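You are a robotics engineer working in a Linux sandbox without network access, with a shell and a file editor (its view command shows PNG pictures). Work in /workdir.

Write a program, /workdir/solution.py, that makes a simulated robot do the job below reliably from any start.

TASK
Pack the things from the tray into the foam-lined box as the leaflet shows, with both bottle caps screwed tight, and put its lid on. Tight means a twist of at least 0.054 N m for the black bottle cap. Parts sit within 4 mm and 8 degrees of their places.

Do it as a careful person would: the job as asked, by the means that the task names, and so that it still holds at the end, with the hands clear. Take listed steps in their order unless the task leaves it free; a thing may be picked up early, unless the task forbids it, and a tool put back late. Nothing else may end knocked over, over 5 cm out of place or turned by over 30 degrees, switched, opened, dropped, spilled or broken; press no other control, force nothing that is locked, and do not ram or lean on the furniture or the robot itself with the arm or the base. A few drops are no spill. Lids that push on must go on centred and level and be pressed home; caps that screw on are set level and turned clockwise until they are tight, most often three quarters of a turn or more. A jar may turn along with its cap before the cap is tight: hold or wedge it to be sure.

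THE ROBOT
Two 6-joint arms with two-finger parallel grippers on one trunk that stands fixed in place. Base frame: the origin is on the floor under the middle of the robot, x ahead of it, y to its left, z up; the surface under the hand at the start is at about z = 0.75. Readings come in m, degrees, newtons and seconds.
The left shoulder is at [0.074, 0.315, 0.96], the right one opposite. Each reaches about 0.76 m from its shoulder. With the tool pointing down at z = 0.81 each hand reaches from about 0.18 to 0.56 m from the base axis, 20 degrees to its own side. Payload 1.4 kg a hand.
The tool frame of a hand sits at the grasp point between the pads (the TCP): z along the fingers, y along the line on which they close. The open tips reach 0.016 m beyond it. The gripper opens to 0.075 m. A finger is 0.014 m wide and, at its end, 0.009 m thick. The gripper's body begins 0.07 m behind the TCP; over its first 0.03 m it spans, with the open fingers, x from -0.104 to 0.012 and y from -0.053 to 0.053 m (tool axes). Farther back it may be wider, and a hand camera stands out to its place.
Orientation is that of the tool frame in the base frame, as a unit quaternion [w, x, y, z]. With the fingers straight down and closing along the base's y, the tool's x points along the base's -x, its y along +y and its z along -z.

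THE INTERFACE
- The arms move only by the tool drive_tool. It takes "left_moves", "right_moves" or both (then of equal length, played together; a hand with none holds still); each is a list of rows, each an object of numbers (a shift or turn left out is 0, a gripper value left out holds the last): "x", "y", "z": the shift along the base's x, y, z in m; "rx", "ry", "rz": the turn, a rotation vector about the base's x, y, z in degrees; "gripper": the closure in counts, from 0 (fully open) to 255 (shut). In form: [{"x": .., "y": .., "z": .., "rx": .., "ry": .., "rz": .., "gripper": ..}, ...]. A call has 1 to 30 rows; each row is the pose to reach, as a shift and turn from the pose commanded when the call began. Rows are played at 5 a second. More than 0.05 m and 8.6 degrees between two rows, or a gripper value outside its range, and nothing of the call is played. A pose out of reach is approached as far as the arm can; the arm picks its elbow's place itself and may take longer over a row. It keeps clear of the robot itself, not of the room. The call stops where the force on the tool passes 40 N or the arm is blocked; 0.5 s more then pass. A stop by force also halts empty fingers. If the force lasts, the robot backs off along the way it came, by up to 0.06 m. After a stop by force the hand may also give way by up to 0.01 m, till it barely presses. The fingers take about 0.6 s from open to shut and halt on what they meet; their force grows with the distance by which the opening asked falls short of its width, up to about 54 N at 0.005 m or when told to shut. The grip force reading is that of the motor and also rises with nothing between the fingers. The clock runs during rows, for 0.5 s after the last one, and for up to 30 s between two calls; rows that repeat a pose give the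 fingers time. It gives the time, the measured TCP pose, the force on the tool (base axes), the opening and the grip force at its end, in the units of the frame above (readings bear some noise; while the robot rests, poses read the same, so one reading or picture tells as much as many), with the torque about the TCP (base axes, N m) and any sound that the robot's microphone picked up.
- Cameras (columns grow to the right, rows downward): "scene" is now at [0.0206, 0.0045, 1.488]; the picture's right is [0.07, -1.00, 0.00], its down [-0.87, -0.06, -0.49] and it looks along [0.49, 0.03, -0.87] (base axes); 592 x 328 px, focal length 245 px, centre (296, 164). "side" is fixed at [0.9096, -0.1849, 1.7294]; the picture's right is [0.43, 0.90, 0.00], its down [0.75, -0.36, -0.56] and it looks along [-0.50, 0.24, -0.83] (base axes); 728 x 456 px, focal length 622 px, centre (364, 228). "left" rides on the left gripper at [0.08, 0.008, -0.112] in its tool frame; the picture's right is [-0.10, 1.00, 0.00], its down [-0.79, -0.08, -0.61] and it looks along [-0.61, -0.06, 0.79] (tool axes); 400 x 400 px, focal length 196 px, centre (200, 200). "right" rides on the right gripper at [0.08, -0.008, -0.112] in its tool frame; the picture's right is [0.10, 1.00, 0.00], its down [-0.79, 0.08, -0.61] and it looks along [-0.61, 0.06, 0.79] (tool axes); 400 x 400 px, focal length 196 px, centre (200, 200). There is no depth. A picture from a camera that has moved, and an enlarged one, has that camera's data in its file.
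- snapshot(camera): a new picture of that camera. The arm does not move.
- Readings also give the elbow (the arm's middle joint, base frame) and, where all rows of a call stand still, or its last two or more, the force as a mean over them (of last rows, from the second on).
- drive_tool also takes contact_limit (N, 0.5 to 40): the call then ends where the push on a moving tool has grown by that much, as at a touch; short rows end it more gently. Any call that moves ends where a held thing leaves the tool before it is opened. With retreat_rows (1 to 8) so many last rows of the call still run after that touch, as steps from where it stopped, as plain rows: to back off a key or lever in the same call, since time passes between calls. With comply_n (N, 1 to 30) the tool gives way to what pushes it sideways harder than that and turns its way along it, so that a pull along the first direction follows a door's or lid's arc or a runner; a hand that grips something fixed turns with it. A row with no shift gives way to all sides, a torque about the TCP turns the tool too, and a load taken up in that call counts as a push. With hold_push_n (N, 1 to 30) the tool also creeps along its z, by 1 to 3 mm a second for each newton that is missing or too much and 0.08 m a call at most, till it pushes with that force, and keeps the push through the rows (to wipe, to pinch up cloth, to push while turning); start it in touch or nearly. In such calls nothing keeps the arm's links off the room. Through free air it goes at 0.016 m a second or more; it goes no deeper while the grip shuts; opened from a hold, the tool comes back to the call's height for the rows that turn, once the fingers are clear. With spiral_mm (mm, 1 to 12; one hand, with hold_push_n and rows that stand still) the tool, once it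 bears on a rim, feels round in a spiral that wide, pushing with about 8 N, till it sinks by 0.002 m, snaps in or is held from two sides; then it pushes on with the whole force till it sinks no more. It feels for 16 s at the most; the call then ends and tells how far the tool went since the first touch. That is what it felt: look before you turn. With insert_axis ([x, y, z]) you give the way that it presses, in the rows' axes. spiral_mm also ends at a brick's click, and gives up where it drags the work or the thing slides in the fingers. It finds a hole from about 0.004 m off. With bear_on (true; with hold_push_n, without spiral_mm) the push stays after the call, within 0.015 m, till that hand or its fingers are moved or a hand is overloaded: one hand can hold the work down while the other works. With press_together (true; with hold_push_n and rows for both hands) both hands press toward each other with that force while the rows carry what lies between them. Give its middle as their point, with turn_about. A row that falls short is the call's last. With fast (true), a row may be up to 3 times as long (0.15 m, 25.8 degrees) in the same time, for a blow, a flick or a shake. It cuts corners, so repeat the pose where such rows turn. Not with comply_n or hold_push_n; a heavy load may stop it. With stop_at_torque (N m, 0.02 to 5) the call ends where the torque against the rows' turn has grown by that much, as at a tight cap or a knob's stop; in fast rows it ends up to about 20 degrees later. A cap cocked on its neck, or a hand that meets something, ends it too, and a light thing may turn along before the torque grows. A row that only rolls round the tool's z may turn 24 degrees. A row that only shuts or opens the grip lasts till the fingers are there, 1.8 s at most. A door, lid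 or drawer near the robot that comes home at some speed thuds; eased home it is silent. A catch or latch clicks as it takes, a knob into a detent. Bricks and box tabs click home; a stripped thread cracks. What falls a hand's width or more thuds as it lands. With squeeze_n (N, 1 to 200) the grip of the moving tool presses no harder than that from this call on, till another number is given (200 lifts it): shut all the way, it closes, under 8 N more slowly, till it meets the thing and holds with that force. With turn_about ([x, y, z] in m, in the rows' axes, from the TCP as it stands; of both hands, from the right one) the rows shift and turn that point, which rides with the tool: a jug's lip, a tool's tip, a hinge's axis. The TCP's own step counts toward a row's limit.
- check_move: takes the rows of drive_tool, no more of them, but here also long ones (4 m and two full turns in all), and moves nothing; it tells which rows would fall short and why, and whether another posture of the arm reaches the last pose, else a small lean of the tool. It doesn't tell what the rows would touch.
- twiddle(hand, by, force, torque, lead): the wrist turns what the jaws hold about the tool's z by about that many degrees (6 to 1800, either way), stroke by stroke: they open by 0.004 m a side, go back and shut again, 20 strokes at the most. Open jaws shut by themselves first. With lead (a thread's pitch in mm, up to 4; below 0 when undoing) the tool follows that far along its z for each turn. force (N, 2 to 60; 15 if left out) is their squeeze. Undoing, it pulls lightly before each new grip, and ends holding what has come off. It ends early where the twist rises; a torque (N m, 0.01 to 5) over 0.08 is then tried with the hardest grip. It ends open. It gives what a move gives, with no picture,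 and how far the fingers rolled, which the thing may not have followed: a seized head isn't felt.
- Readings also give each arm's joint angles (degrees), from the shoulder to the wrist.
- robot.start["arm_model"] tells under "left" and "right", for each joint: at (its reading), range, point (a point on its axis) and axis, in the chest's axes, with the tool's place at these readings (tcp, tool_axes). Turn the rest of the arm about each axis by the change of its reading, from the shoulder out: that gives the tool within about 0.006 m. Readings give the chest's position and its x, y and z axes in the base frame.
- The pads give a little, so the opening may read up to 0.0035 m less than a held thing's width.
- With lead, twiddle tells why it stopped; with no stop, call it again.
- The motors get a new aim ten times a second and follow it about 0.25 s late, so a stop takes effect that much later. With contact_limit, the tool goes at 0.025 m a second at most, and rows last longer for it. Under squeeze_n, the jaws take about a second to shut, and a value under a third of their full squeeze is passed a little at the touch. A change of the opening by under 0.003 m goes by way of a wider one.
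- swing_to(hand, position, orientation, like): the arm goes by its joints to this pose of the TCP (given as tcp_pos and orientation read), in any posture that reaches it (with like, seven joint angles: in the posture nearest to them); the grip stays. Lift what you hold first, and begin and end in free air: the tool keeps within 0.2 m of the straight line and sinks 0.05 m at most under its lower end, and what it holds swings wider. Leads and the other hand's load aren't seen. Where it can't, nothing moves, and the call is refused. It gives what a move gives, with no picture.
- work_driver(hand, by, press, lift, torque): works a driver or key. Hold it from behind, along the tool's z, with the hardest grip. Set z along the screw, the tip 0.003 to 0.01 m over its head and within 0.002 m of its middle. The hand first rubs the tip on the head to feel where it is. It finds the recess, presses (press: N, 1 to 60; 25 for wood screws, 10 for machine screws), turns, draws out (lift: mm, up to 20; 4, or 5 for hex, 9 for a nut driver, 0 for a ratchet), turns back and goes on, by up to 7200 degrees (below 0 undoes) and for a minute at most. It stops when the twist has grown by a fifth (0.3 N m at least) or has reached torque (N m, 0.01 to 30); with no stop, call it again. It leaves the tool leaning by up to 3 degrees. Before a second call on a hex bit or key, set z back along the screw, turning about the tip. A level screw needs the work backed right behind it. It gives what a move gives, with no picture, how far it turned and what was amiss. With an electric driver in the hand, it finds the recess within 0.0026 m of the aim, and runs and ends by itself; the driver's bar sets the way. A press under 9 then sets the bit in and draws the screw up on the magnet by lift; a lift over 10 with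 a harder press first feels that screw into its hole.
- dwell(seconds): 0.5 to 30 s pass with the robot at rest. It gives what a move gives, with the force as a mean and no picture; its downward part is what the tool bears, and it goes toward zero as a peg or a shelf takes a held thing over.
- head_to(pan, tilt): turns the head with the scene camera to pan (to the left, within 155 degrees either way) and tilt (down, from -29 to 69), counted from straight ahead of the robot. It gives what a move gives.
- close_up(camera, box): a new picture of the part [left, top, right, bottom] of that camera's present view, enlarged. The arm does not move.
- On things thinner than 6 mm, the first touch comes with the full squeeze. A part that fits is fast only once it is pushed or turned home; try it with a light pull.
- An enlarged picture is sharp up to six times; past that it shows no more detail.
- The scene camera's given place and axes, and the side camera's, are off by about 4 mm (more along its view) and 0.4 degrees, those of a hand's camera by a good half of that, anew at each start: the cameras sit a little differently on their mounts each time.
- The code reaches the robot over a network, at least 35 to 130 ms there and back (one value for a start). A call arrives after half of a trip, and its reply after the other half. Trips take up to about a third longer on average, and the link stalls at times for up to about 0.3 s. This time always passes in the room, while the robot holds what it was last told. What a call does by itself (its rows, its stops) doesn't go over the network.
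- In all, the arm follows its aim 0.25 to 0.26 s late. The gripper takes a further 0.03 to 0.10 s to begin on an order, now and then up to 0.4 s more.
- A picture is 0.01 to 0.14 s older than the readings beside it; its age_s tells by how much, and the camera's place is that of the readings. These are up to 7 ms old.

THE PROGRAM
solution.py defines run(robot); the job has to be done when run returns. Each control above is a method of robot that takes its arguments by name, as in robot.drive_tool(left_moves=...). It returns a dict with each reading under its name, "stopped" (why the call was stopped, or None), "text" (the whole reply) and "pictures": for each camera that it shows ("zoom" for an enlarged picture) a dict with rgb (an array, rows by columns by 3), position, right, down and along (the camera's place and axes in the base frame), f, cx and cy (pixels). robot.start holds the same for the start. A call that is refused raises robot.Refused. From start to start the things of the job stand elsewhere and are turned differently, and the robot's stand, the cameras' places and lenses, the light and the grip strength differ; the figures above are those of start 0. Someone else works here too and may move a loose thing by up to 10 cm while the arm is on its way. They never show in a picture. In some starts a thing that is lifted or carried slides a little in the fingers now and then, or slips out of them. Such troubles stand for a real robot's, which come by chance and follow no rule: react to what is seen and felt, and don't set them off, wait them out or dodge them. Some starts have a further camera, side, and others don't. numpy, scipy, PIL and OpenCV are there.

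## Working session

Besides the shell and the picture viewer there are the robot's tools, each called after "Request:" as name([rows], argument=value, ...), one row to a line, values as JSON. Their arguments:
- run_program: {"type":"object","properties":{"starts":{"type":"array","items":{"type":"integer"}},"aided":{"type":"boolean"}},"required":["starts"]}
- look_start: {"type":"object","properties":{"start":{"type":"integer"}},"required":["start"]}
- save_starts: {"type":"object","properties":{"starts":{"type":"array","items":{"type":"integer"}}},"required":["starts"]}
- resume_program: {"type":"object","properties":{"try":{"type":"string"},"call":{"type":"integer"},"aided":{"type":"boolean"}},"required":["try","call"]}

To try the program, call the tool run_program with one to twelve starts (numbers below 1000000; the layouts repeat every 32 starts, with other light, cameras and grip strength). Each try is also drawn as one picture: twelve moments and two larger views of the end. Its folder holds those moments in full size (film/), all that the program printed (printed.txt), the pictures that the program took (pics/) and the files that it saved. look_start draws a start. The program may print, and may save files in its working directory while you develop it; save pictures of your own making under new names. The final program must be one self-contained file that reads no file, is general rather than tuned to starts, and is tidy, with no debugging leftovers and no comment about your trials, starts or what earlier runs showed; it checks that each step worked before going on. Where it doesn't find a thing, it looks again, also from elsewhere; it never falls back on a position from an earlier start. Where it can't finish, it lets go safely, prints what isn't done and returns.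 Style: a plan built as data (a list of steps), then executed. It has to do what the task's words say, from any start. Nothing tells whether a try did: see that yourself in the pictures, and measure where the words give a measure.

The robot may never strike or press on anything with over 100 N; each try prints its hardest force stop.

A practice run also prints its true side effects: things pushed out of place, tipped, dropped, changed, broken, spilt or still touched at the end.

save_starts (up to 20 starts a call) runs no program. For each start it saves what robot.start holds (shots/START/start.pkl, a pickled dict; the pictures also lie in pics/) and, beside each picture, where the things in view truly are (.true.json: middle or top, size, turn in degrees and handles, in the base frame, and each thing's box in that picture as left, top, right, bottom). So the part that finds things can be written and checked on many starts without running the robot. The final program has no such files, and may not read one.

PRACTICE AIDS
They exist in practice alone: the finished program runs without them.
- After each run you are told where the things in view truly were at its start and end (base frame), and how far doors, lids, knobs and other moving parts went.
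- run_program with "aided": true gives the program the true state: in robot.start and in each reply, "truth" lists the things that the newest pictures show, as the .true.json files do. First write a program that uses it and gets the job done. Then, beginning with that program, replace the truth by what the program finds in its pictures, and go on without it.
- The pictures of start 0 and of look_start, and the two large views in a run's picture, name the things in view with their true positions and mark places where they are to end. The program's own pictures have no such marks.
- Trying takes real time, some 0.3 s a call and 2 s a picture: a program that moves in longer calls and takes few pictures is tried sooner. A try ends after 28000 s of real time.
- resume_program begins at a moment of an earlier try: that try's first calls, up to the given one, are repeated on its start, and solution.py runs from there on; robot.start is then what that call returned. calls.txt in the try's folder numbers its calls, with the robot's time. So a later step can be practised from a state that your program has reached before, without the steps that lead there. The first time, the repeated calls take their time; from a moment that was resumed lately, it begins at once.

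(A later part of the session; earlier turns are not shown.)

```bash
cd /workdir; cat src/40_see.py src/45_room.py src/50_arm.py
```

```text
# ---------------------------------------------------------------- pictures and model fitting

def camera_pose(picture):
    pose = shift(*picture['position'])
    pose[:3, :3] = Rotation.from_matrix(np.c_[picture['right'], picture['down'], picture['along']]).as_matrix()
    return pose


class View:
    """A picture with its camera's pose, and what of the robot stands in its way."""

    def __init__(self, picture, pose=None, blockers=()):
        self.rgb = np.asarray(picture['rgb'], np.uint8)
        self.focal = float(picture['f'])
        self.centre = np.array([picture['cx'], picture['cy']], float) - 0.5
        self.pose = camera_pose(picture) if pose is None else pose
        self.blockers = list(blockers)
        self.contrast = 8 * np.log(cv2.GaussianBlur(self.rgb.astype(np.float32), (0, 0), 0.6) + 50)

    def project(self, points):
        local = apply(inverse(self.pose), points)
        return local[..., :2] / np.maximum(local[..., 2:], 1e-3) * self.focal + self.centre

    def sees(self, points, blockers=(), margin=1 * MM):
        """Which points lie in the picture and are not behind a (pose, solids) blocker."""
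        pixels = self.project(points)
        seen = (pixels > 3).all(1) & (pixels < np.array(self.rgb.shape[1::-1]) - 4).all(1)
        for pose, solids in [*self.blockers, *blockers]:
            if seen.any():
                local = apply(inverse(pose), np.vstack([points[seen], self.pose[:3, 3]]))
                seen[seen] = ~hidden(local[:-1], local[-1], solids, margin)
        return seen

    def edge_peaks(self, pixels, normals, reach):
        """Offsets and strengths of the edges that cross short lines through the pixels."""
        offsets = np.arange(-reach - 1, reach + 1.01, 0.5)
        lines = pixels[:, None] + offsets[:, None] * normals[:, None]
        sideways = (normals[:, ::-1] * [1, -1])[:, None] * (1.0 if self.focal < 500 else 2.0)
        profile = sum(sample(self.contrast, lines + k * sideways, cv2.INTER_CUBIC) for k in (-1, 0, 1)) / 3
        slope = np.linalg.norm(profile[:, 2:] - profile[:, :-2], axis=2)
        before, here, after = slope[:, :-2], slope[:, 1:-1], slope[:, 2:]
        place = offsets[2:-2] + 0.25 * (before - after) / np.minimum(before - 2 * here + after, -1e-6)
        peak = (here > before) & (here >= after)
        return np.where(peak, place, 0), np.where(peak, here ** 2 / (here ** 2 + 0.15), 0)


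def sample(image, pixels, how=cv2.INTER_LINEAR):
    pixels = np.clip(pixels, -10, 30000).astype(np.float32)
    return cv2.remap(image, pixels[..., 0], pixels[..., 1], how, borderMode=cv2.BORDER_REPLICATE)


def hidden(points, eye, solids, margin):
    sight = unit(points - eye)
    result = np.zeros(len(points), bool)
    for solid in solids:
        offset = solid.middle - eye
        near = offset @ offset - (sight @ offset) ** 2 < (solid.reach + abs(margin)) ** 2
        if near.any():
            result[near] |= solid.hides(points[near], eye, margin)
    return result


def visible_edges(shape, pose, view, blockers=()):
    """The edge points of a shape that a view shows, with their directions (both in its frame) and worth."""
    eye = (inverse(pose) @ view.pose)[:3, 3]
    points, index, rim = shape.contour(eye)
    index = index[view.sees(apply(pose, points[index]), blockers)]
    index = index[~hidden(points[index], eye, shape.solids, -0.3 * MM)]
    sharp = rim[index] | (shape.radius[index, 0] < 1 * MM)
    return points[index], shape.along[index], np.where(sharp, 1.0, 0.3)


def edge_geometry(points, along, pose, view):
    """Pixels and picture normals of edge points, and how a small step of the pose moves them along those."""
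    relative = inverse(view.pose) @ pose
    local, direction = apply(relative, points), along @ relative[:3, :3].T
    flat = local[:, :2] / local[:, 2:]
    normals = unit(direction[:, :2] - flat * direction[:, 2:])[:, ::-1] * [-1, 1]
    by_shift = view.focal / local[:, 2:] * np.c_[normals, -(normals * flat).sum(1)] @ relative[:3, :3]
    return flat * view.focal + view.centre, normals, np.c_[np.cross(points, by_shift), by_shift]


@dataclass
class Fit:
    pose: np.ndarray
    support: float      # the share of the edge points in view that lie on an edge of the picture
    count: int          # how many edge points were in view
    information: np.ndarray


def pixels_per_metre(shape, pose, view):
    return view.focal / np.linalg.norm(apply(pose, shape.middle)[0] - view.pose[:3, 3])


def refine(shape, start, views, sigma, slack, blockers=(), expected=None, grain=0.1 * MM):
    """Moves a shape onto the nearest edges in the views, sought within some slack at first and a grain at last.

    The pose is held to the expected one (the start, if none is given) by the standard deviations sigma.
    """
    pose, expected = start, start if expected is None else expected
    scales = [pixels_per_metre(shape, start, view) for view in views]
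    edges = [visible_edges(shape, pose, view, blockers) for view in views]
    if not any(len(worth) for _, _, worth in edges):
        return Fit(start, 0.0, 0, np.zeros((6, 6)))
    finest, prior = max(grain, 0.6 / max(scales)), inverse(sigma @ sigma.T)
    for width in [*np.geomspace(max(slack, finest), finest, 2 + int(2.5 * np.log(max(slack / finest, 1)))), finest]:
        rows = [match_edges(*edge, pose, view, max(width * scale, 0.6))
                for edge, view, scale in zip(edges, views, scales) if len(edge[0])]
        slopes, offsets, strengths, worth = (np.concatenate(column) for column in zip(*rows))
        strain, change = to_step(inverse(expected) @ pose), np.zeros(6)
        for _ in range(3):
            weights = worth * strengths / (1 + (offsets - slopes @ change) ** 2) ** 2 / 4
            information = slopes.T * weights @ slopes
            change = np.linalg.solve(information + prior, slopes.T * weights @ offsets - prior @ strain)
        pose = pose @ to_pose(change)
    support = np.average(strengths * np.exp(-(offsets - slopes @ change) ** 2 / 8), weights=worth)
    return Fit(pose, support, len(worth), information)


def match_edges(points, along, worth, pose, view, width):
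    """For each edge point the likeliest edge within about width pixels, in units of that width."""
    pixels, normals, slopes = edge_geometry(points, along, pose, view)
    offsets, strengths = view.edge_peaks(pixels, normals, int(2 * width + 1.5))
    best = np.arange(len(pixels)), (strengths * np.exp(-offsets ** 2 / (2 * (width + 0.5) ** 2))).argmax(1)
    return slopes / width, offsets[best] / width, strengths[best], worth


def fit(shape, expected, views, sigma, blockers=(), grain=0.1 * MM, tries=3):
    """The pose that suits the views best, of those that lie within a few sigma of the expected one."""
    bins, rows = 49, []
    for view in views:
        points, along, worth = visible_edges(shape, expected, view, blockers)
        if len(points):
            pick = slice(None, None, 1 + len(points) * len(views) // 300)
            pixels, normals, slopes = edge_geometry(points[pick], along[pick], expected, view)
            reach = int(np.clip(3 * np.linalg.norm(slopes @ sigma, axis=1).max(), 6, 120))
            offsets, strengths = view.edge_peaks(pixels, normals, reach)
            cell, profiles = 2 * reach / (bins - 1), np.zeros((len(pixels), bins), np.float32)
            cells = np.rint(offsets.clip(-reach, reach) / cell).astype(int) + bins // 2
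            np.maximum.at(profiles, (np.arange(len(pixels))[:, None], cells), strengths * worth[pick, None])
            rows.append((slopes @ sigma / cell, profiles))
    if not rows:
        return Fit(expected, 0.0, 0, np.zeros((6, 6)))
    slopes, profiles = (np.concatenate(column) for column in zip(*rows))
    random = np.random.default_rng(0)
    steps = 1.2 * random.standard_normal((1500, 6))
    for blur, jitter in ((1.6, 0.3), (1.0, 0.15), (0.6, 0.0)):
        bumps = np.max([np.roll(profiles, k, 1) * np.exp(-k * k / (2 * blur ** 2)) for k in range(-3, 4)], 0)
        bumps = bumps - 0.5 * bumps.mean(1, keepdims=True)
        index = np.rint(steps @ slopes.T).astype(int).clip(-(bins // 2), bins // 2) + bins // 2
        score = bumps[np.arange(len(bumps)), index].mean(1) - 0.004 * (steps ** 2).sum(1)
        steps = steps[np.argsort(-score)[:100]]
        steps = np.repeat(steps, 10, 0) + jitter * random.standard_normal((1000, 6)) if jitter else steps
    found = []
    while len(steps) and len(found) < tries:
        slack = np.linalg.norm(np.r_[[np.linalg.norm(shape.size) / 2] * 3, 1, 1, 1] * sigma.T) / 8
        found.append(refine(shape, expected @ to_pose(sigma @ steps[0]), views, sigma, slack, blockers, expected, grain))
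        steps = steps[np.sqrt((((steps - steps[0]) @ slopes.T) ** 2).mean(1)) > 1.2]
    strains = [np.linalg.solve(sigma, to_step(inverse(expected) @ one.pose)) for one in found]
    return found[np.argmax([one.support - 0.004 * strain @ strain for one, strain in zip(found, strains)])]


def edge_maps(image, blur):
    """How clearly each pixel lies on an edge, for eight directions of the edge's normal."""
    dx, dy = cv2.Sobel(image, -1, 1, 0) / 8, cv2.Sobel(image, -1, 0, 1) / 8
    xx, xy, yy = (cv2.transform(product, np.ones((1, 3))) for product in (dx * dx, dx * dy, dy * dy))
    angles = np.arange(8) * np.pi / 8
    slopes = [np.sqrt(abs(c * c * xx + 2 * c * s * xy + s * s * yy)) for c, s in zip(np.cos(angles), np.sin(angles))]
    clear = [np.maximum(slopes[k] - slopes[k - 4], 0) for k in range(8)]
    return np.array([cv2.GaussianBlur((edge / (edge + 0.4)).astype(np.float32), (0, 0), blur) for edge in clear])


def direction_bins(normals):
    return np.round(np.arctan2(normals[:, 1], normals[:, 0]) / np.pi * 8).astype(int) % 8


def correlate(maps, layers, cells, reach):
    """Mean of the maps under a pattern of cells, for each shift of the pattern within reach (in x and y)."""
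    (nx, ny), total = reach, 0
    for layer, (x, y) in zip(layers, np.round(cells).astype(int)):
        total = total + maps[layer][y - ny:y + ny + 1, x - nx:x + nx + 1]
    return total / len(layers)


def peaks(scores, count, apart):
    """Indices of the highest local maxima."""
    tops = np.argwhere(scores >= maximum_filter(scores, apart, mode='nearest'))
    return tops[np.argsort(-scores[tuple(tops.T)], kind='stable')[:count]]


def sweep(shape, view, middle, reach, yaws, cell, count):
    """The likeliest poses of an upright shape within reach of a point, judged by its upper edges."""
    upper = np.maximum(shape.first[:, 2], shape.second[:, 2]) > 0.99
    points, along = shape.points[upper], shape.along[upper]
    heights, layer = np.unique(points[:, 2].round(3), return_inverse=True)
    reach = (np.array(reach) / cell).astype(int)
    half = reach + int(np.linalg.norm(points[:, :2], axis=1).max() / cell) + 2
    xs, ys = np.meshgrid(*(middle[i] + np.arange(-half[i], half[i] + 1) * cell for i in (X, Y)))
    planes = [view.project(np.dstack([xs, ys, np.full_like(xs, middle[Z] + height)])) for height in heights]
    maps = np.concatenate([edge_maps(sample(view.contrast, plane), 1.0) for plane in planes])
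    scores = []
    for yaw in yaws:
        normals = apply(turn(Z, yaw + np.pi / 2), along)
        cells = apply(turn(Z, yaw), points)[:, :2] / cell + half
        scores.append(correlate(maps, layer * 8 + direction_bins(normals), cells, reach))
    return [standing(middle[X] + (i - reach[X]) * cell, middle[Y] + (j - reach[Y]) * cell, middle[Z], yaws[k])
            for k, j, i in peaks(np.array(scores), count, 5)]


def align(shape, pose, view, reach, blockers=()):
    """Fits a shape in a view whose camera may point well off: by reach pixels, and rolled."""
    maps = np.pad(edge_maps(view.contrast, 1.2), ((0, 0), (reach, reach), (reach, reach)))
    guesses = []
    for roll, closer in itertools.product((-7, -3.5, 0, 3.5, 7), (-10, 0, 10)):
        relative = shift(z=closer * MM) @ turn(Z, roll * DEG) @ inverse(view.pose) @ pose
        points, along, _ = visible_edges(shape, view.pose @ relative, view, blockers)
        if len(points) < 20:
            continue
        pixels, normals, _ = edge_geometry(points[::2], along[::2], view.pose @ relative, view)
        scores = correlate(maps, direction_bins(normals), pixels + reach, (reach, reach))
        moved = np.array(np.unravel_index(scores.argmax(), scores.shape))[::-1] - reach
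        before, after = (unit(np.r_[(pixels.mean(0) + d - view.centre) / view.focal, 1]) for d in (0, moved))
        guesses.append((scores.max(), view.pose @ to_pose(np.r_[np.cross(before, after), 0, 0, 0]) @ relative))
    guesses.sort(key=lambda guess: -guess[0])
    fits = [refine(shape, guess, [view], spread(10, 40), 5 * MM, blockers) for _, guess in guesses[:3]]
    return max(fits, key=lambda found: found.support, default=Fit(pose, 0.0, 0, np.zeros((6, 6))))


# ---------------------------------------------------------------- keeping clear of things

@cache
def directions(solid):
    """The distinct directions of a solid's faces and of its edges."""
    def distinct(vectors):
        same = abs(vectors @ vectors.T) > 0.999
        return vectors[~np.tril(same, -1).any(1)]
    return distinct(solid.planes[:, :3]), distinct(unit([b - a for a, b, *_ in solid.edges()]))


def separation(solid, poses, half):
    """The widest gap along any axis between a solid, at each pose, and a block about the origin."""
    faces, edges = (vectors @ np.swapaxes(poses[:, :3, :3], 1, 2) for vectors in directions(solid))
    crossed = np.cross(edges[:, :, None], np.eye(3)).reshape(len(poses), -1, 3)
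    axes = unit(np.concatenate([np.broadcast_to(np.eye(3), (len(poses), 3, 3)), faces, crossed + [0, 0, 1e-9]], 1))
    extent = axes @ np.swapaxes(apply(poses, solid.corners), 1, 2)
    return (np.maximum(extent.min(2), -extent.max(2)) - abs(axes) @ half).max(1) - solid.radius


def clearance(solids, poses, obstacles, enough=0.03, too_little=0):
    """The least distance from solids, at each of the poses, to the bounds of (pose, solids) obstacles."""
    poses = np.asarray(poses).reshape(-1, 4, 4)
    least = np.full(len(poses), enough)
    blocks = [(pose @ shift(*solid.middle), solid.half) for pose, group in obstacles for solid in group]
    if not blocks or not len(poses):
        return least
    into, halves = inverse(np.array([pose for pose, _ in blocks])), np.array([half for _, half in blocks])
    for solid in solids:
        middles = apply(into, apply(poses, solid.middle)[:, 0])
        bounds = np.linalg.norm(np.maximum(abs(middles) - halves[:, None], 0), axis=2) - solid.reach
        for i in np.argsort(bounds.min(1)):
            near = (bounds[i] < least) & (least > too_little)
            if near.any():
                least[near] = np.minimum(least[near], separation(solid, into[i] @ poses[near], halves[i]))
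    return least


# ---------------------------------------------------------------- the arms

OFFSET, BASE, MOUNT, SAG = slice(0, 6), slice(6, 12), slice(12, 18), slice(18, 24)
USUAL_ERRORS = np.r_[np.zeros(7), -0.7, np.zeros(10), 0, 0.05, 0.09, 0.35, 1.08, 0] * DEG
ERROR_SIGMA = np.r_[np.array([0.7, 0.7, 1, 4, 3, 4]) * DEG, np.diag(spread(0.4, (15, 6, 6))), np.diag(spread(0.25, 2.5)),
                    np.array([0.01, 0.04, 0.06, 0.25, 0.25, 0.1]) * DEG]
PICTURE_SIGMA = spread(0.08, 0.4)
PLAY = np.array([0.095, 0.045, 0.025, 0.025, 0.025, 0.065]) * DEG   # by which a link trails its motor
FRICTION = np.array([0.11, 0.23, 0.18, 0.16, 0.12, 0.18]) * DEG     # by which a motor trails its aim


class ArmModel:
    """Where the tool and its camera truly are at given joint readings."""

    def __init__(self, side, mount):
        self.shoulder, self.mount = SHOULDER[side], mount
        self.errors = USUAL_ERRORS.copy()
        self.covariance = np.diag(ERROR_SIGMA ** 2)
        self.sightings = []

    def tool(self, joints, errors=None):
        errors = self.errors if errors is None else errors
        true = joints + errors[OFFSET] + errors[SAG] * weight_torques(joints)
        return self.shoulder @ to_pose(errors[BASE]) @ forward(true)

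    def camera_in_tool(self, errors=None):
        return self.mount @ to_pose((self.errors if errors is None else errors)[MOUNT])

    def joints(self, tool):
        """The readings at which the tool is truly at these poses."""
        joints = backward(inverse(self.shoulder @ to_pose(self.errors[BASE])) @ tool) - self.errors[OFFSET]
        return joints - self.errors[SAG] * weight_torques(joints)

    def leeway(self, tool, which=slice(0, 6)):
        """The angle by which the joints stay inside their limits; negative where a pose can't be reached.

        The elbow has to stay bent, both as it is read and as it is without the shift of the base.
        """
        true = backward(inverse(self.shoulder @ to_pose(self.errors[BASE])) @ tool)
        low, high = true - np.maximum(self.errors[OFFSET], 0), true - np.minimum(self.errors[OFFSET], 0)
        limits = np.minimum(low - JOINT_LOW, JOINT_HIGH - high)[..., which].min(-1)
        elbow = np.minimum(low[..., 2], backward(inverse(self.shoulder) @ tool)[..., 2] + 10 * DEG)
        return np.nan_to_num(np.min([limits, (elbow + 60 * DEG) / 2, low[..., 1] + 32 * DEG], 0), nan=-1.0)

    def learn(self, joints, camera, found, landmark):
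        """Takes in a fit of a landmark, seen by a camera that was thought to be at the given pose."""
        seen = inverse(camera) @ found.pose
        shake = lever(inverse(seen)) @ PICTURE_SIGMA
        noise = shake @ shake.T + inverse(found.information + inverse(spread(20, 100) ** 2))
        self.sightings.append((joints, seen, np.linalg.cholesky(inverse(noise)).T, landmark))

    def solve(self):
        """Fits the errors to all sightings and gives each one's misfit, in standard deviations."""
        joints, seen, weights, landmarks = map(np.array, zip(*self.sightings))

        def misfit(errors):
            camera = self.tool(joints, errors) @ self.camera_in_tool(errors)
            return (weights @ to_step(inverse(camera @ seen) @ landmarks)[..., None])[..., 0]

        for step in range(6):
            residual = misfit(self.errors)
            slopes = np.stack([(misfit(self.errors + 1e-6 * e) - residual) / 1e-6 for e in np.eye(24)], -1)
            size = np.sqrt((residual ** 2).mean(1))
            trust = np.repeat(1 / (1 + (size / max(2, 2 * np.median(size))) ** 2) ** 2, 6)
            slopes = slopes.reshape(-1, 24)
            self.covariance = inverse(slopes.T * trust @ slopes + np.diag(ERROR_SIGMA ** -2))
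            pull = slopes.T * trust @ residual.ravel() + (self.errors - USUAL_ERRORS) / ERROR_SIGMA ** 2
            self.errors = self.errors - self.covariance @ pull
        return size


def read_pose(reply, side):
    w, x, y, z = reply[side + '_orientation']
    pose = shift(*reply[side + '_tcp_pos'])
    pose[:3, :3] = Rotation.from_quat([x, y, z, w]).as_matrix()
    return pose


def read_joints(reply, side):
    joints = backward(inverse(SHOULDER[side]) @ read_pose(reply, side))
    if np.isnan(joints).any():
        q, sign = reply[side + '_joint angles'], 1 if side == 'left' else -1
        joints = np.array([-sign * q[0], q[1], q[3] - 90, q[4] - 90, sign * (q[5] - 90), sign * q[6]]) * DEG
    return joints
```

```bash
cd /workdir; cat src/55_move.py src/60_plan.py
```

```text
CALMING_ROWS = 5    # after a long move the hand sways on for a moment, though its readings stand still


def attitude(shoulder, x, y, z, lean, sideways, roll):
    """Tool poses at these points, leaning away from the shoulder and to the side, and rolled."""
    bearing = np.arctan2(y - shoulder[1, 3], x - shoulder[0, 3])
    return shift(x, y, z) @ turn(Z, bearing) @ turn(Y, -lean) @ turn(X, sideways) @ turn(Z, roll) @ POINT_DOWN


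def subdivide(waypoints, pace=1.0):
    """Joint angles along straight legs between the waypoints, in steps that one row can take."""
    path = []
    for a, b in zip(waypoints, waypoints[1:]):
        steps = np.diff(forward(np.linspace(a, b, 21)), axis=0)
        shifts = np.linalg.norm(steps[:, :3, 3], axis=1).max() / 0.042
        turns = np.linalg.norm(steps[:, :3, :3], axis=(1, 2)).max() / np.sqrt(2) / (7.4 * DEG)
        path += list(np.linspace(a, b, int(20 * max(shifts, turns) / pace) + 2)[1:])


class Arm:
    """Moves one arm to true poses and takes pictures with its camera."""

    def __init__(self, robot, side):
        self.robot, self.side = robot, side
        self.lens = robot.start['pictures'][side]
        self.model = ArmModel(side, inverse(read_pose(robot.start, side)) @ camera_pose(self.lens))
        self.aim = self.joints = read_joints(robot.start, side)
        self.heading = np.zeros(6)
        self.droop = np.zeros(6)        # what is added to the aim to bear the load
        self.rest = np.array([55 if side == 'left' else -55, 4, 14, -33, 0, 0]) * DEG
        self.part = self.held = None    # what the hand carries, and its pose in the tool's frame
        self.taken = []                 # the poses in that frame at which it may have been taken
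        self.mishaps = []               # tool poses at which something went wrong
        self.read(robot.start)

    def read(self, reply):
        motors, self.reading = read_joints(reply, self.side), read_pose(reply, self.side)
        self.joints = np.clip(self.joints, motors - PLAY, motors + PLAY)
        self.opening = reply[self.side + '_opening']
        self.force = np.array(reply[self.side + '_ft_force'])
        self.torque = np.array(reply[self.side + '_ft_torque'])
        self.text = reply['text']

    @property
    def tool(self):
        return self.model.tool(self.joints)

    @property
    def empty(self):
        """Whether the shut fingers have nothing between them."""
        return self.opening < 0.0012

    @contextmanager
    def trying(self, tool):
        """Remembers a tool pose if there is trouble at it, so that others are preferred from then on."""
        try:
            yield
        except Lost:
            raise
        except Trouble:
            self.mishaps.append(tool)
            raise

    def shyness(self, tools):
        """What tool poses cost for being like those at which there was trouble."""
        return sum(3 * np.exp(-((tools - tool)[..., :3, :] ** 2).sum(-2) @ [8, 8, 8, 2000]) for tool in self.mishaps)

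    def hand(self):
        return hand_solids(round(self.opening / MM))

    def send(self, rows, opening=None, **options):
        """Plays rows of shifts and turns; gives the reason if the arm was stopped."""
        rows = [dict(zip(('x', 'y', 'z', 'rx', 'ry', 'rz'), map(float, row))) for row in rows]
        if opening is not None:
            rows[0]['gripper'] = float(np.clip(255 * (1 - opening / WIDEST), 0, 255))
        reply = self.robot.drive_tool(**{self.side + '_moves': rows}, **options)
        self.read(reply)
        return reply['stopped'] or ('out of reach' if 'out of reach' in reply['text'] else None)

    def drive(self, path, opening=None, gain=0.7, **options):
        """Takes the joints through the rows of a path; gives the reason if the arm was stopped.

        Each aim is set ahead by the joints' friction and play. By the gain, what is still missed goes into later aims.
        """
        if np.isnan(path).any():
            raise Trouble(f'the {self.side} arm cannot reach that far')
        for first in range(0, len(path), 26):
            part, headings = np.array(path[first:first + 26]), [self.heading]
            for step in np.diff([self.joints, *part], axis=0):
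                headings.append(np.clip(headings[-1] + step / (0.12 * DEG), -1, 1))
            aims = part + (FRICTION + PLAY) * headings[1:]
            before, poses = forward(self.aim + self.droop), forward(subdivide([self.aim, *aims], 1.13) + self.droop)
            turns = to_step(poses @ inverse(before))[:, :3] / DEG
            stopped = self.send(np.c_[poses[:, :3, 3] - before[:3, 3], turns], opening, **options)
            if stopped:
                self.aim, self.heading, self.droop = self.joints, np.zeros(6), np.zeros(6)
                return stopped
            miss = gain * (self.joints - part[-1])
            self.aim, self.heading, self.droop = aims[-1] + miss, headings[-1], (self.droop - miss) * bool(self.part)
        return None

    def settle(self, tool, tolerance):
        """Corrects the arm until the tool is at a pose, asking less the longer it takes; tells whether it got there."""
        for slack in (1, 1, 1, 1.2, 1.4, 1.7, 2, 2.5, 3):
            distance, angle = gap(self.tool, tool)
            if distance + 0.05 * angle < slack * tolerance:
                return True
            self.drive(subdivide([self.joints, self.model.joints(tool)]), gain=0.6)
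        return gap(self.tool, tool)[0] < 4 * tolerance

    def grip(self, opening, squeeze=200):
        self.send([np.zeros(6)], opening, squeeze_n=squeeze)

    def column(self, tool, height, step=0.02, **options):
        """Goes straight up or down to some height above a tool pose, and at once onto that line."""
        now = self.tool[2, 3] - tool[2, 3]
        heights = np.linspace(now, height, int(abs(height - now) / step) + 2)[1:]
        path = self.model.joints(self.above(tool, np.r_[heights, height]))
        return self.drive(subdivide([self.joints, *path]), **options)

    def ease(self, tool, *heights):
        """Steps down toward a tool pose; tells whether the way was free.

        As no joint has to turn back, the hand keeps well to its line.
        """
        for height in heights:
            way = self.tool[Z, 3] - tool[Z, 3] - height
            if way > 0.0015:
                self.column(tool, height, max(way / 3.5, 0.0015), gain=0.6)
            if self.tool[Z, 3] - tool[Z, 3] - height > 0.015:
                return False
        return True

    def rise(self):
        """Goes straight up from where the hand has worked, slowly at first."""
        tool = self.tool
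        self.column(tool, 0.025, 0.01)
        self.column(tool, LIFT)
        self.settle(self.above(tool, LIFT), 0.004)

    def room(self, tools, obstacles, enough=0.03):
        """The clearance of the hand and its load at each of the tool poses."""
        room = clearance(self.hand(), tools, obstacles, enough)
        return np.minimum(room, clearance(self.part.shape.solids, tools @ self.held, obstacles, enough)) if self.part else room

    def above(self, tools, height):
        """The tool poses raised by some height; where that is out of reach, leaning out just enough."""
        tools = shift(z=height) @ tools
        bearing = np.arctan2(*(tools[..., :2, 3] - self.model.shoulder[:2, 3]).T[::-1])
        pivot = shift(*tools[..., :3, 3].T) @ turn(Z, bearing)
        result = tools
        for lean in np.arange(1, 250 * np.max(height), 1.5) * DEG:
            short = (self.model.leeway(result, slice(1, 4)) < 3 * DEG) & (lean < 250 * DEG * np.asarray(height))
            if not short.any():
                break
            result = np.where(short[..., None, None], pivot @ turn(Y, -lean) @ inverse(pivot) @ tools, result)
        return result

    def raised(self, joints, level):
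        """Joint angles that lift the tool to some level, if it is lower and that can be reached."""
        tool = self.model.tool(joints)
        tool = self.above(tool, max(level - tool[2, 3], 0))
        return self.model.joints(tool) if self.model.leeway(tool) > 0 else joints

    def travel(self, goal, obstacles, opening=None, margin=0.02):
        """Goes to a tool pose, or to given joint angles, by a way that is clear."""
        start, end = self.joints, goal if goal.ndim == 1 else self.model.joints(goal)
        if np.isnan(end).any():
            raise Trouble('a pose is out of reach')
        ends = self.model.tool(np.array([start, end]))
        tucked = [np.r_[joints[0], self.rest[1:5], joints[5]] for joints in (start, end)]
        ways = [[]]
        for height in (0.89, 0.92, 0.96):
            up, over = self.raised(start, height), self.raised(end, height)
            ways += [[up], [over], [up, over]]
        ways += [[up, tucked[0], over], [up, tucked[1], over], [up, *tucked, over]]
        rooms = self.room(ends, obstacles)
        for slope, way in itertools.product((0.15, 0), ways):
            tools = self.model.tool(subdivide([start, *way, end], 0.4))
            needed = 0.8 * rooms - 1 * MM + slope * np.linalg.norm(tools[:, None, :3, 3] - ends[:, :3, 3], axis=2)
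            if (self.room(tools, obstacles, margin) >= np.minimum(needed.min(1), margin)).all():
                stopped = self.drive(subdivide([start, *way, *[end] * (1 + CALMING_ROWS)]), opening)
                if stopped and gap(self.tool, ends[1])[0] > (0.03 if stopped == 'out of reach' else 0.01):
                    raise Trouble(f'the {self.side} arm was stopped: {stopped}')
                return
        raise Trouble(f'the {self.side} arm has no clear way')

    def look(self, points=None, border=0.01):
        """A picture from the hand's camera, taken at rest; with points, enlarged to show them and a border."""
        for attempt in range(3):
            if attempt:
                self.send([np.zeros(6)])
            pose = self.tool @ self.model.camera_in_tool()
            if points is None:
                picture = self.robot.snapshot(camera=self.side)['pictures'][self.side]
            else:
                picture = self.robot.close_up(camera=self.side, box=self.frame(pose, points, border))['pictures']['zoom']
            if gap(self.reading, camera_pose(picture) @ inverse(self.model.mount))[0] < 2.2 * MM:
                break
        return View(picture, pose, [(self.tool, self.hand()[:10])])

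    def frame(self, camera, points, border):
        whole = View(self.lens, camera)
        width = whole.rgb.shape[1]
        pixels = whole.project(points).clip(0, width)
        distance = np.linalg.norm(np.mean(points, 0) - camera[:3, 3])
        size = int(np.clip(np.ptp(pixels, axis=0).max() + 2 * border * whole.focal / distance, width / 5, width))
        left, top = np.clip((pixels.min(0) + pixels.max(0) - size) / 2, 0, width - size).astype(int).tolist()
        return [left, top, left + size, top + size]

    def vantage(self, points, angles, heights, obstacles, margin, leeway, weights=1.0):
        """A tool pose with the given lean, sideways lean and roll from which the points show best."""
        middle = points.mean(0)
        offsets = np.arange(-0.33, 0.331, 0.03)
        x, y, z = (axis.ravel() for axis in np.meshgrid(middle[0] + offsets, middle[1] + offsets, heights))
        tools = attitude(self.model.shoulder, x, y, z, *(np.array(angles) * DEG))
        wrists = apply(tools, (-0.044, 0, -0.1663))[:, 0]
        ahead = np.linalg.norm(wrists[:, :2] - self.model.shoulder[:2, 3], axis=1) > 0.2
        tools = tools[(self.model.leeway(tools) > leeway) & ahead & (np.minimum(x, wrists[:, 0]) > 0.18)]
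        cameras = tools @ self.model.camera_in_tool()
        local = apply(inverse(cameras), points)
        u, v = abs(local[..., 0] / local[..., 2]), local[..., 1] / local[..., 2]
        free = np.min([0.95 - u, v + 0.95, 0.35 - v, u - v - 0.2, local[..., 2]], 0)
        distance = np.linalg.norm(local, axis=2)
        steepness = (cameras[:, None, 2, 3] - points[:, 2]) / distance
        score = (np.clip(free / 0.15, 0, 1) * steepness ** 2 / np.sqrt(distance) * weights).sum(1)
        best = np.argsort(-score)[:200]
        clear = best[(score[best] > 0) & (self.room(tools[best], obstacles, margin) >= margin)]
        return tools[clear[0]] if len(clear) else None


# ---------------------------------------------------------------- grasps and ways from place to place

LIFT = 0.09         # how far a hand goes straight up from a grasp, and comes straight down
FINGER_GAP = 0.004  # between each open finger and the part
LEAST_ROOM = 0.002  # between the hand and anything else
TIGHT_ROOM = -0.001  # the same where there is no other way; the hand's model is a little larger than the hand
CARRY_COST = 2.0
HOLDS = {  # the width, depth and height of what the fingers may close on, in mm, if not the whole part
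    'teal bottle': (24, 24, 52), 'brown bottle': (24, 24, 52), 'charger': (27, 27, 40), 'heater': (50, 27, 53),
    'adaptor': (60, 30, 46), 'red reel': (38, 18, 54), 'white reel': (38, 18, 54), 'green tube': (99, 18, 54),
    'white tube': (99, 18, 54), 'lid': (44, 14, 18)}
LOW_STYLES = {'cap': [(0, 0, 1.5, 0, 0), (0, 0, -1.5, 0, 0.5)], 'lid': [(0, 0, 5, 0, 0), (0, 0, 2, 0, 0.3)]}


@dataclass
class Grasps:
    tools: np.ndarray   # poses of the tool in the part's frame
    widths: np.ndarray
    costs: np.ndarray


@cache
def grasps_for(kind, fine):
    """Ways to hold a part: across each of its axes, from all round, deep or shallow, in the middle or near a corner."""
    shape = SHAPES[kind]
    size = np.array(HOLDS[kind]) * MM if kind in HOLDS else shape.size
    middle, half, rows = np.array([0, 0, size[Z] / 2]), np.minimum(size, shape.size) / 2, []
    if kind == 'lid':
        middle[Z] = shape.size[Z] - half[Z]
    for axis, sign, angle in itertools.product((X, Y, Z), (-1, 1), np.arange(180, -180, -5 if fine else -15) * DEG):
        if size[axis] > 0.067 or (axis == Z and kind in HOLDS):
            continue
        across = sign * np.eye(3)[axis]
        along = to_pose(np.r_[across * angle, 0, 0, 0])[:3, :3] @ ([0, 0, -1] if axis != Z else [0, -1, 0])
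        tool = np.eye(4)
        tool[:3, :3] = np.c_[np.cross(across, along), across, along]
        side = -np.sign(along.round(3))
        main = side * (abs(along) > abs(along).max() - 1e-3) * ([1, 1, 1] if abs(along[Z]) < 0.1 else [0, 0, 1])
        top = side * [0, 0, 1] if abs(along[Z]) > 0.1 else main
        styles = [(top, 16, 10, 0, 0), (top, 16, 6, 0, 0.05), (top, 14, 3, 0, 0.2), (side, 14, 7, 0, 0.3), (side, 8, 3, 0, 1)]
        if fine:
            styles += [(side, 10, 4, 0, 0.7)] + [(face, *style) for face in np.diag(side) if face.any()
                                                 for style in ((8, 3, 0, 0.8), (14, 4, 4, 0.6), (14, 4, -4, 0.6))]
        for toward, inset, depth, aside, cost in LOW_STYLES.get(kind, styles):
            point = middle + toward * np.maximum(half - inset * MM, 0)
            pose = shift(*point) @ tool @ shift(aside * MM, 0, (depth - 16) * MM)
            rows.append((pose, size[axis], cost + (0 if axis == Y else 0.25) + (point[X] / 0.022) ** 2))
    if kind == 'cap':
        rows = [(turn(Z, yaw) @ pose, width, cost) for pose, width, cost in rows for yaw in np.arange(0, 180, 15) * DEG
                if abs(pose[Y, Y]) > 0.9 and pose[Z, Z] < -0.4]
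    tools, widths, costs = map(np.array, zip(*rows))
    _, first = np.unique(tools.reshape(-1, 16).round(4), axis=0, return_index=True)
    hand, body = (hand_solids(24), shape.solids[:1]) if kind == 'lid' else (hand_solids(40)[8:], shape.solids)
    first = first[clearance(hand, tools[first], [(np.eye(4), body)]) > 3 * MM]
    return Grasps(tools[first], widths[first], costs[first])


@cache
def askew_grasps(kind, fine):
    """Grasps for an upright part that is too far off for a square one: the fingers meet its faces at an angle."""
    square, shape = grasps_for(kind, fine), SHAPES[kind]
    keep = (square.tools[:, 2, 2] < -0.3) & (abs(square.tools[:, 2, 1]) < 0.1) & (square.widths < 0.04)
    bases, rows = square.tools[keep], []
    size = np.minimum(np.array(HOLDS.get(kind, (999,) * 3)) * MM, shape.size)
    grid = np.meshgrid(*(np.linspace(-side / 2, side / 2, int(side / 0.004) + 2) for side in size))
    body = np.stack(grid, -1).reshape(-1, 3) + [0, 0, size[Z] / 2]
    for twist, tilt in itertools.product((-30, -15, 0, 15, 30), (-40, -30, -20, -10, 0, 10, 20, 30, 40)):
        angle = np.hypot(twist, tilt)
        if not 0 < angle < 43:
            continue
        level = shift(*bases[:, :3, 3].T) @ turn(Z, np.arctan2(-bases[:, 0, 1], bases[:, 1, 1]))
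        tools = level @ turn(Z, twist * DEG) @ turn(X, tilt * DEG) @ inverse(level) @ bases
        tools = tools @ shift(z=square.widths[keep] / 2 * np.tan(abs(tilt) * DEG))
        x, y, z = np.moveaxis(apply(inverse(tools), body), -1, 0)
        between = (x < 0.009) & (x > np.where(z > 0.005, -0.008, -0.05)) & (z < 0.017)
        low, high = np.where(between, y, 1).min(1), np.where(between, y, -1).max(1)
        good = (0.01 < high - low) & (high - low < WIDEST - 0.012)
        rows.append((tools[good] @ shift(y=(low + high)[good] / 2), np.ceil((high - low)[good] / 0.004 + 0.5) * 0.004,
                     square.costs[keep][good] + (angle / 25) ** 2))
    return Grasps(*map(np.concatenate, zip(*rows)))


def open_hand(width):
    return hand_solids(round(min(width + 2 * FINGER_GAP, WIDEST) / MM), round(FINGER_GAP / MM) + 1)


def flatness(sights):
    """By how much an error in height shows as an error sideways, along these lines up to a camera."""
    return np.hypot(sights[..., X], sights[..., Y]) / np.maximum(sights[..., Z], 0.025)


def reach_costs(arm, tools):
    """What it costs to work at these tool poses, by their slant and reach alone; infinite where it can't be done."""
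    slant = np.arccos(np.clip(-tools[..., 2, 2], -1, 1))
    camera_up = tools[..., 2, 0] > 0
    costs = np.full(slant.shape, np.inf)
    upright = (abs(tools[..., 2, 1]) < 0.72) & (slant < np.where(camera_up, 46, 76) * DEG)
    leeway = np.minimum(arm.model.leeway(tools[upright]), arm.model.leeway(shift(z=0.03) @ tools[upright]))
    strain = 3 * np.maximum(1 - leeway / (10 * DEG), 0) ** 2 + (slant[upright] / (50 * DEG)) ** 2 * (1 + camera_up[upright])
    costs[upright] = np.where(leeway > 1.5 * DEG, 0.5 * strain, np.inf)
    return costs


def station_costs(arm, pose, grasps, obstacles, least):
    """What it costs to take a part from a pose, or leave it there, with each grasp that has the least room."""
    tools = pose @ grasps.tools
    costs = reach_costs(arm, tools)
    for width in np.unique(grasps.widths):
        index = np.flatnonzero(np.isfinite(costs) & (grasps.widths == width))
        room = np.full(len(index), 0.009)
        for height in (0, 0.012, 0.028, 0.05, LIFT):
            left = room > least
            if left.any():
                raised = arm.above(tools[index[left]], height)
                free = np.minimum(room[left], clearance(open_hand(width), raised, obstacles, 0.009, min(least, 0)))
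                room[left] = np.where(arm.model.leeway(raised) > 1 * DEG, free, least)
        costs[index] += np.where(room > least, 2.5 * (1 - room / 0.009) ** 2 + np.maximum(LEAST_ROOM - room, 0) / MM, np.inf)
    return costs + arm.shyness(tools)


@dataclass
class Leg:
    """One carry: an arm takes a part by a grasp and leaves it at its place or, if not final, at a resting place."""
    arm: Arm
    grasp: np.ndarray
    width: float
    end: np.ndarray
    final: bool
    cost: float


def first_leg(arms, grasps, take, leave, ends, rests, costs_at, direct):
    """The first carry of the cheapest chain of carries that ends at one of the ends.

    Take and leave (for each end) are the costs for each arm and grasp. The resting places come as poses and costs,
    and are checked for room, by costs_at, only once a chain uses them.
    """
    carry = CARRY_COST + np.tile(grasps.costs, len(arms))
    if not np.isfinite(take).any() or not np.isfinite(leave).any():
        return None
    stops, checked = np.full((1, len(carry)), np.inf), set()
    if not direct or (take + carry + leave.min(0)).min() > 2.1 * CARRY_COST:
        poses, prices = rests()
        stops = np.block([[reach_costs(arm, some[:, None] @ grasps.tools) for arm in arms] for some in np.array_split(poses, 20)])
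        stops = np.vstack([stops + prices[:, None] / 2, np.full(len(carry), np.inf)]).astype(np.float32)
    for _ in range(250):
        levels = [carry + leave.min(0)]  # what is still to pay with a part in hand and so many stops ahead
        totals = [take + levels[0] + (0 if direct else np.inf)]
        while len(levels) < 4 and np.min(totals) > 1.1 * CARRY_COST * (len(levels) + 1):
            levels.append(carry + (stops + (stops + levels[-1]).min(1)[:, None]).min(0))
            totals.append(take + levels[-1])
        count, first = np.unravel_index(np.argmin(totals), np.shape(totals))
        if not np.isfinite(totals[count][first]):
            return None
        chain, held = [], first
        for level in levels[:count][::-1]:
            chain.append(int((stops[:, held] + (stops + level).min(1)).argmin()))
            held = (stops[chain[-1]] + level).argmin()
        if checked.issuperset(chain):
            arm, index = divmod(first, len(grasps.tools))
            end = poses[chain[0]] if chain else ends[leave[:, first].argmin()]
            return Leg(arms[arm], grasps.tools[index], grasps.widths[index], end, not chain, totals[count][first])
        for k in set(chain) - checked:
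            stops[k] = costs_at(poses[k]) + prices[k] / 2
            checked.add(k)
    return None


def postures(shape):
    """The ways in which a part can rest on a flat surface, upright first."""
    result = []
    for tip in (np.eye(4), turn(X, np.pi / 2), turn(Y, np.pi / 2)):
        corners = np.vstack([apply(tip, solid.corners) - [0, 0, solid.radius] for solid in shape.solids])
        result.append(shift(*-apply(tip, shape.middle)[0, :2], -corners[:, 2].min()) @ tip)
    return result


def resting_places(shape, surface, half, obstacles, upright):
    """Free poses on a level surface of the given half sizes, and what each costs for being near other things."""
    xs, ys = (axis.ravel() for axis in np.meshgrid(*(np.linspace(0.012 - side, side - 0.012, 21) for side in half)))
    places = surface @ shift(xs, ys)
    free = clearance([drum(2, 9, 60)], places, obstacles, 0.07)
    kept = []
    for i in np.argsort(-free.round(3) - 0.1 * np.hypot(xs, ys), kind='stable'):
        if free[i] > 0.02 and all(np.hypot(xs[i] - xs[k], ys[i] - ys[k]) > 0.03 for k in kept):
            kept.append(i)
    poses = np.concatenate([(places[kept][:, None] @ turn(Z, np.arange(0, 360 if k else 180, 15) * DEG) @ posture)
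                            .reshape(-1, 4, 4) for k, posture in enumerate(postures(shape)[:1 if upright else 3])])
    room = clearance([block(*shape.size[:2] / MM, 0, shape.size[Z] / MM)], poses, obstacles, 0.04)
    good = (abs(apply(inverse(surface) @ poses, shape.corners)[..., :2]) < half).all((1, 2)) & (room > 0.012)
    return poses[good], 1.5 * (1 - room[good] / 0.04) ** 2


def squared(held, kind, part):
    """How a part sits in the tool's frame once the fingers have centred it and turned it some of the way square."""
    axis = abs(held[Y, :3]).argmax()
    across = unit(held[:3, :2] @ held[Y, :2]) if kind == 'cap' and axis != Z else held[:3, axis] * np.sign(held[Y, axis])
    offset = across * (across @ (apply(held, SHAPES[kind].middle)[0] - PADS))
    twist = unit(np.cross(across, [0, 1, 0])) * np.arccos(min(across[Y], 1))
    return shift(*PADS) @ to_pose(np.r_[twist * part, 0, 0, 0]) @ shift(*-PADS - offset) @ held
```

```bash
cd /workdir; cat src/62_find.py; 
```

```text
# ---------------------------------------------------------------- finding parts

PAINTS = {  # brightness, red over green and yellow over blue, as logarithms against the tray's grey; spread of brightness
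    'teal': (-0.45, -0.65, -0.3, 0.4), 'brown': (-0.8, 0.33, 0.3, 0.3), 'blue': (-0.25, -0.33, -0.72, 0.45),
    'pink': (0, 0.34, 0.14, 0.45), 'orange': (-0.25, 0.47, 0.95, 0.4), 'red': (-0.5, 0.78, 0.45, 0.35),
    'green': (-0.25, -0.22, 0.3, 0.35), 'yellow': (0, 0.12, 0.88, 0.45), 'purple': (-0.1, 0.21, -0.25, 0.45),
    'beige': (-0.05, 0.17, 0.38, 0.45), 'black': (-1, 0, 0, 0.3), 'white': (0.5, 0, 0.04, 0.2),
    'tray': (0, 0, 0, 0.2), 'table': (-0.27, 0.21, 0.73, 0.25)}
COLOURS = {
    'battery': ['blue'], 'teal bottle': ['teal'], 'red reel': ['red'], 'cotton buds': ['purple'], 'soap': ['pink'],
    'charger': ['orange'], 'green tube': ['green'], 'plasters': ['yellow'], 'thread': ['beige'], 'brown bottle': ['brown'],
    'adaptor': ['black'], 'heater': ['white'], 'white reel': ['patterned'], 'white tube': ['patterned'],
    'cap': ['black']}
OPPONENTS = np.array([[1, 1, 1], [3, -3, 0], [1.5, 1.5, -3]]) / 3
SEARCH_CELL = 4 * MM
SLICES = np.array([10, 30, 45, 62]) * MM   # heights over the ground at which colours are sought


def tones(view):
    return cv2.transform(np.log(cv2.GaussianBlur(view.rgb.astype(np.float32), (0, 0), 0.8) + 8), OPPONENTS)


def tone_of(views, points, paint):
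    """How grey shows in the views, judged by a surface of a known paint."""
    points = points.reshape(-1, 3)
    seen = np.concatenate([sample(tones(view), view.project(points)[None])[0][view.sees(points)] for view in views])
    return np.median(seen, 0) - PAINTS[paint][:3]


def paint_maps(view, grey):
    """For each paint, how likely each pixel is to show it."""
    image, maps = tones(view) - np.float32(grey), {}
    for name, (*tone, scatter) in PAINTS.items():
        sigma = np.r_[scatter, 0.04 + 0.17 * np.abs(tone[1:]) + 0.04 * np.hypot(*tone[1:])]
        strain = cv2.transform(np.square((image - np.float32(tone)) / np.float32(sigma)), np.ones((1, 3)))
        maps[name] = (1 + strain / 8) ** -6
    total = sum(maps.values()) + 0.01
    maps = {name: likelihood / total for name, likelihood in maps.items()}
    detail = cv2.GaussianBlur(abs(image[..., 0] - cv2.GaussianBlur(image[..., 0], (0, 0), 1.5)), (0, 0), 3)
    maps['patterned'] = (maps['black'] + maps['tray'] + maps['white']) * detail ** 2 / (detail ** 2 + 0.025 ** 2)
    return maps


class Search:
    """Seeks parts in a set of views, over a grid of points on which they may rest."""

    def __init__(self, views, grey, ground):
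        self.views, self.ground = views, ground
        self.edges = [edge_maps(view.contrast, 1.2) for view in views]
        self.paints = [paint_maps(view, grey) for view in views]
        self.slices = [ground.reshape(-1, 3) + [0, 0, height] for height in SLICES]
        self.open = [[view.sees(points) / self.distance(view, points) ** 2 for view in views] for points in self.slices]
        self.known, self.room = [], np.ones(ground.shape[:2])
        solid = cv2.GaussianBlur(np.maximum(self.votes(['table'], 0), ground[..., Z] > TABLE_Z + 1 * MM), (0, 0), 2)
        self.solid = np.minimum(maximum_filter(solid, 17) / 0.4, 1)

    @staticmethod
    def distance(view, points):
        return np.linalg.norm(points - view.pose[:3, 3], axis=-1)

    def exclude(self, pose, solids):
        """Takes a known thing, and what it hides, out of the search."""
        self.known.append((pose, solids))
        for points, weights in zip(self.slices, self.open):
            local = apply(inverse(pose), points)
            for view, weight in zip(self.views, weights):
                weight[hidden(local, apply(inverse(pose), view.pose[:3, 3])[0], solids, 2 * MM)] = 0
        for solid in solids:
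            outside = abs(apply(inverse(pose), self.ground + [0, 0, SLICES[0]]) - solid.middle) - solid.half
            self.room = np.minimum(self.room, np.linalg.norm(np.maximum(outside, 0), axis=2))

    def colour(self, paints, i, points):
        pixels = self.views[i].project(points)
        return sum(sample(self.paints[i][paint], pixels) for paint in paints)

    def votes(self, paints, layer):
        """For each ground point, how far the views agree on these paints in one of the slices."""
        points, weights = self.slices[layer].reshape(self.ground.shape), np.reshape(self.open[layer], (-1, *self.room.shape))
        return sum(weight * self.colour(paints, i, points) for i, weight in enumerate(weights)) / (weights.sum(0) + 15)

    def spots(self, kind, height):
        """The ground points over which the kind's colours stand out up to some height, best first."""
        blur = np.linalg.norm(SHAPES[kind].size[:2]) / SEARCH_CELL / 6
        votes = np.mean([self.votes(COLOURS[kind], layer) for layer in np.flatnonzero(SLICES < height)], 0)
        votes = cv2.GaussianBlur(votes, (0, 0), blur) - cv2.GaussianBlur(votes, (0, 0), 5 + 2 * blur)
        return [self.ground[j, i] for j, i in peaks(votes * self.solid * np.minimum(self.room / 0.022, 1), 10, 7)]

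    def scan(self, kind, spot, posture, turns):
        """The likeliest poses of a part near a spot, in one posture."""
        shape = SHAPES[kind]
        reach = 3 + int(np.linalg.norm(shape.size) / 0.022)
        steps = np.arange(-reach, reach + 1) * 3 * MM
        offsets = np.array([(x, y, 0) for x in steps for y in steps])[:, None]
        yaws = np.linspace(0, turns * np.pi, 1 + int(turns * (6 + np.linalg.norm(shape.size) / 0.009)), endpoint=False)
        poses, scores = shift(*spot) @ turn(Z, yaws) @ posture, np.zeros((len(yaws), len(offsets)))
        for i in self.nearest(spot, 5):
            view = self.views[i]
            for pose, score in zip(poses, scores):
                edges = visible_edges(shape, pose, view)
                points, along, worth = (column[::1 + len(edges[0]) // 50] for column in edges)
                if len(points) > 5:
                    layers = direction_bins(edge_geometry(points, along, pose, view)[1])
                    x, y = view.project(apply(pose, points) + offsets).round().astype(int).clip(0, len(view.rgb) - 1).T
                    score += worth @ self.edges[i][layers[:, None], y, x] / (worth.sum() + 5)
                    inner = apply(pose, 0.7 * points[::3] + 0.3 * shape.middle)
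                    score += 0.15 * self.colour(COLOURS[kind], i, inner + offsets).mean(1)
        return [shift(steps[a], steps[b]) @ poses[k] for k, a, b in peaks(scores.reshape(-1, len(steps), len(steps)), 2, 3)]

    def nearest(self, spot, count):
        """The views that show the most around a spot."""
        points = spot + np.array([(x, y, z) for x in (-0.01, 0.01) for y in (-0.01, 0.01) for z in (0.015, 0.045)])
        worth = np.array([view.sees(points, self.known).sum() / self.distance(view, spot) for view in self.views])
        return [i for i in np.argsort(-worth)[:count] if worth[i] > 0]

    def judge(self, kind, pose, tilt):
        """Fits a part near a pose and gives a mark for its edges and colours."""
        shape, chosen = SHAPES[kind], self.nearest(pose[:3, 3], 7)
        sigma = lever(inverse(pose) @ shift(*pose[:3, 3])) @ spread((tilt, tilt, 6), (4, 4, 0.7 + tilt / 3))
        found = refine(shape, pose, [self.views[i] for i in chosen], sigma, 3 * MM, self.known)
        inner, colours = apply(found.pose, 0.7 * shape.points[::5] + 0.3 * shape.middle), [np.zeros(5)]
        colours += [self.colour(COLOURS[kind], i, inner[None])[0][self.views[i].sees(inner, self.known)] for i in chosen]
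        overlap = -clearance(shape.solids, found.pose, self.known, 0.001)[0]
        return (found.support * found.count / (found.count + 15) + 0.3 * np.concatenate(colours).mean()
                - (overlap > 0.004)), found.pose

    def best(self, kind, lying, phantoms):
        """The mark and the pose of the likeliest part of a kind, other than the phantoms."""
        shape, found = SHAPES[kind], []
        turns = 0 if kind == 'cap' and not lying else 1 + lying

        def around(spot, stances):
            for stance in stances:
                for guess in self.scan(kind, spot, stance, turns):
                    mark, pose = self.judge(kind, guess, 3 if lying else 0.1)
                    false = any(other.kind == kind and gap(other.pose, pose)[0] < 0.008 for other in phantoms)
                    found.append((mark - false, pose, spot[Z], stance))
            return max(found, key=lambda one: one[0])

        for count, spot in enumerate(self.spots(kind, 0.02 if lying else shape.size[Z])):
            mark, pose, level, stance = around(spot, postures(shape)[1:] if lying else [np.eye(4)])
            if mark > 0.8 - 0.01 * count:
                break
        return around(np.r_[apply(pose, shape.middle)[0, :2], level], [stance])[:2]
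```

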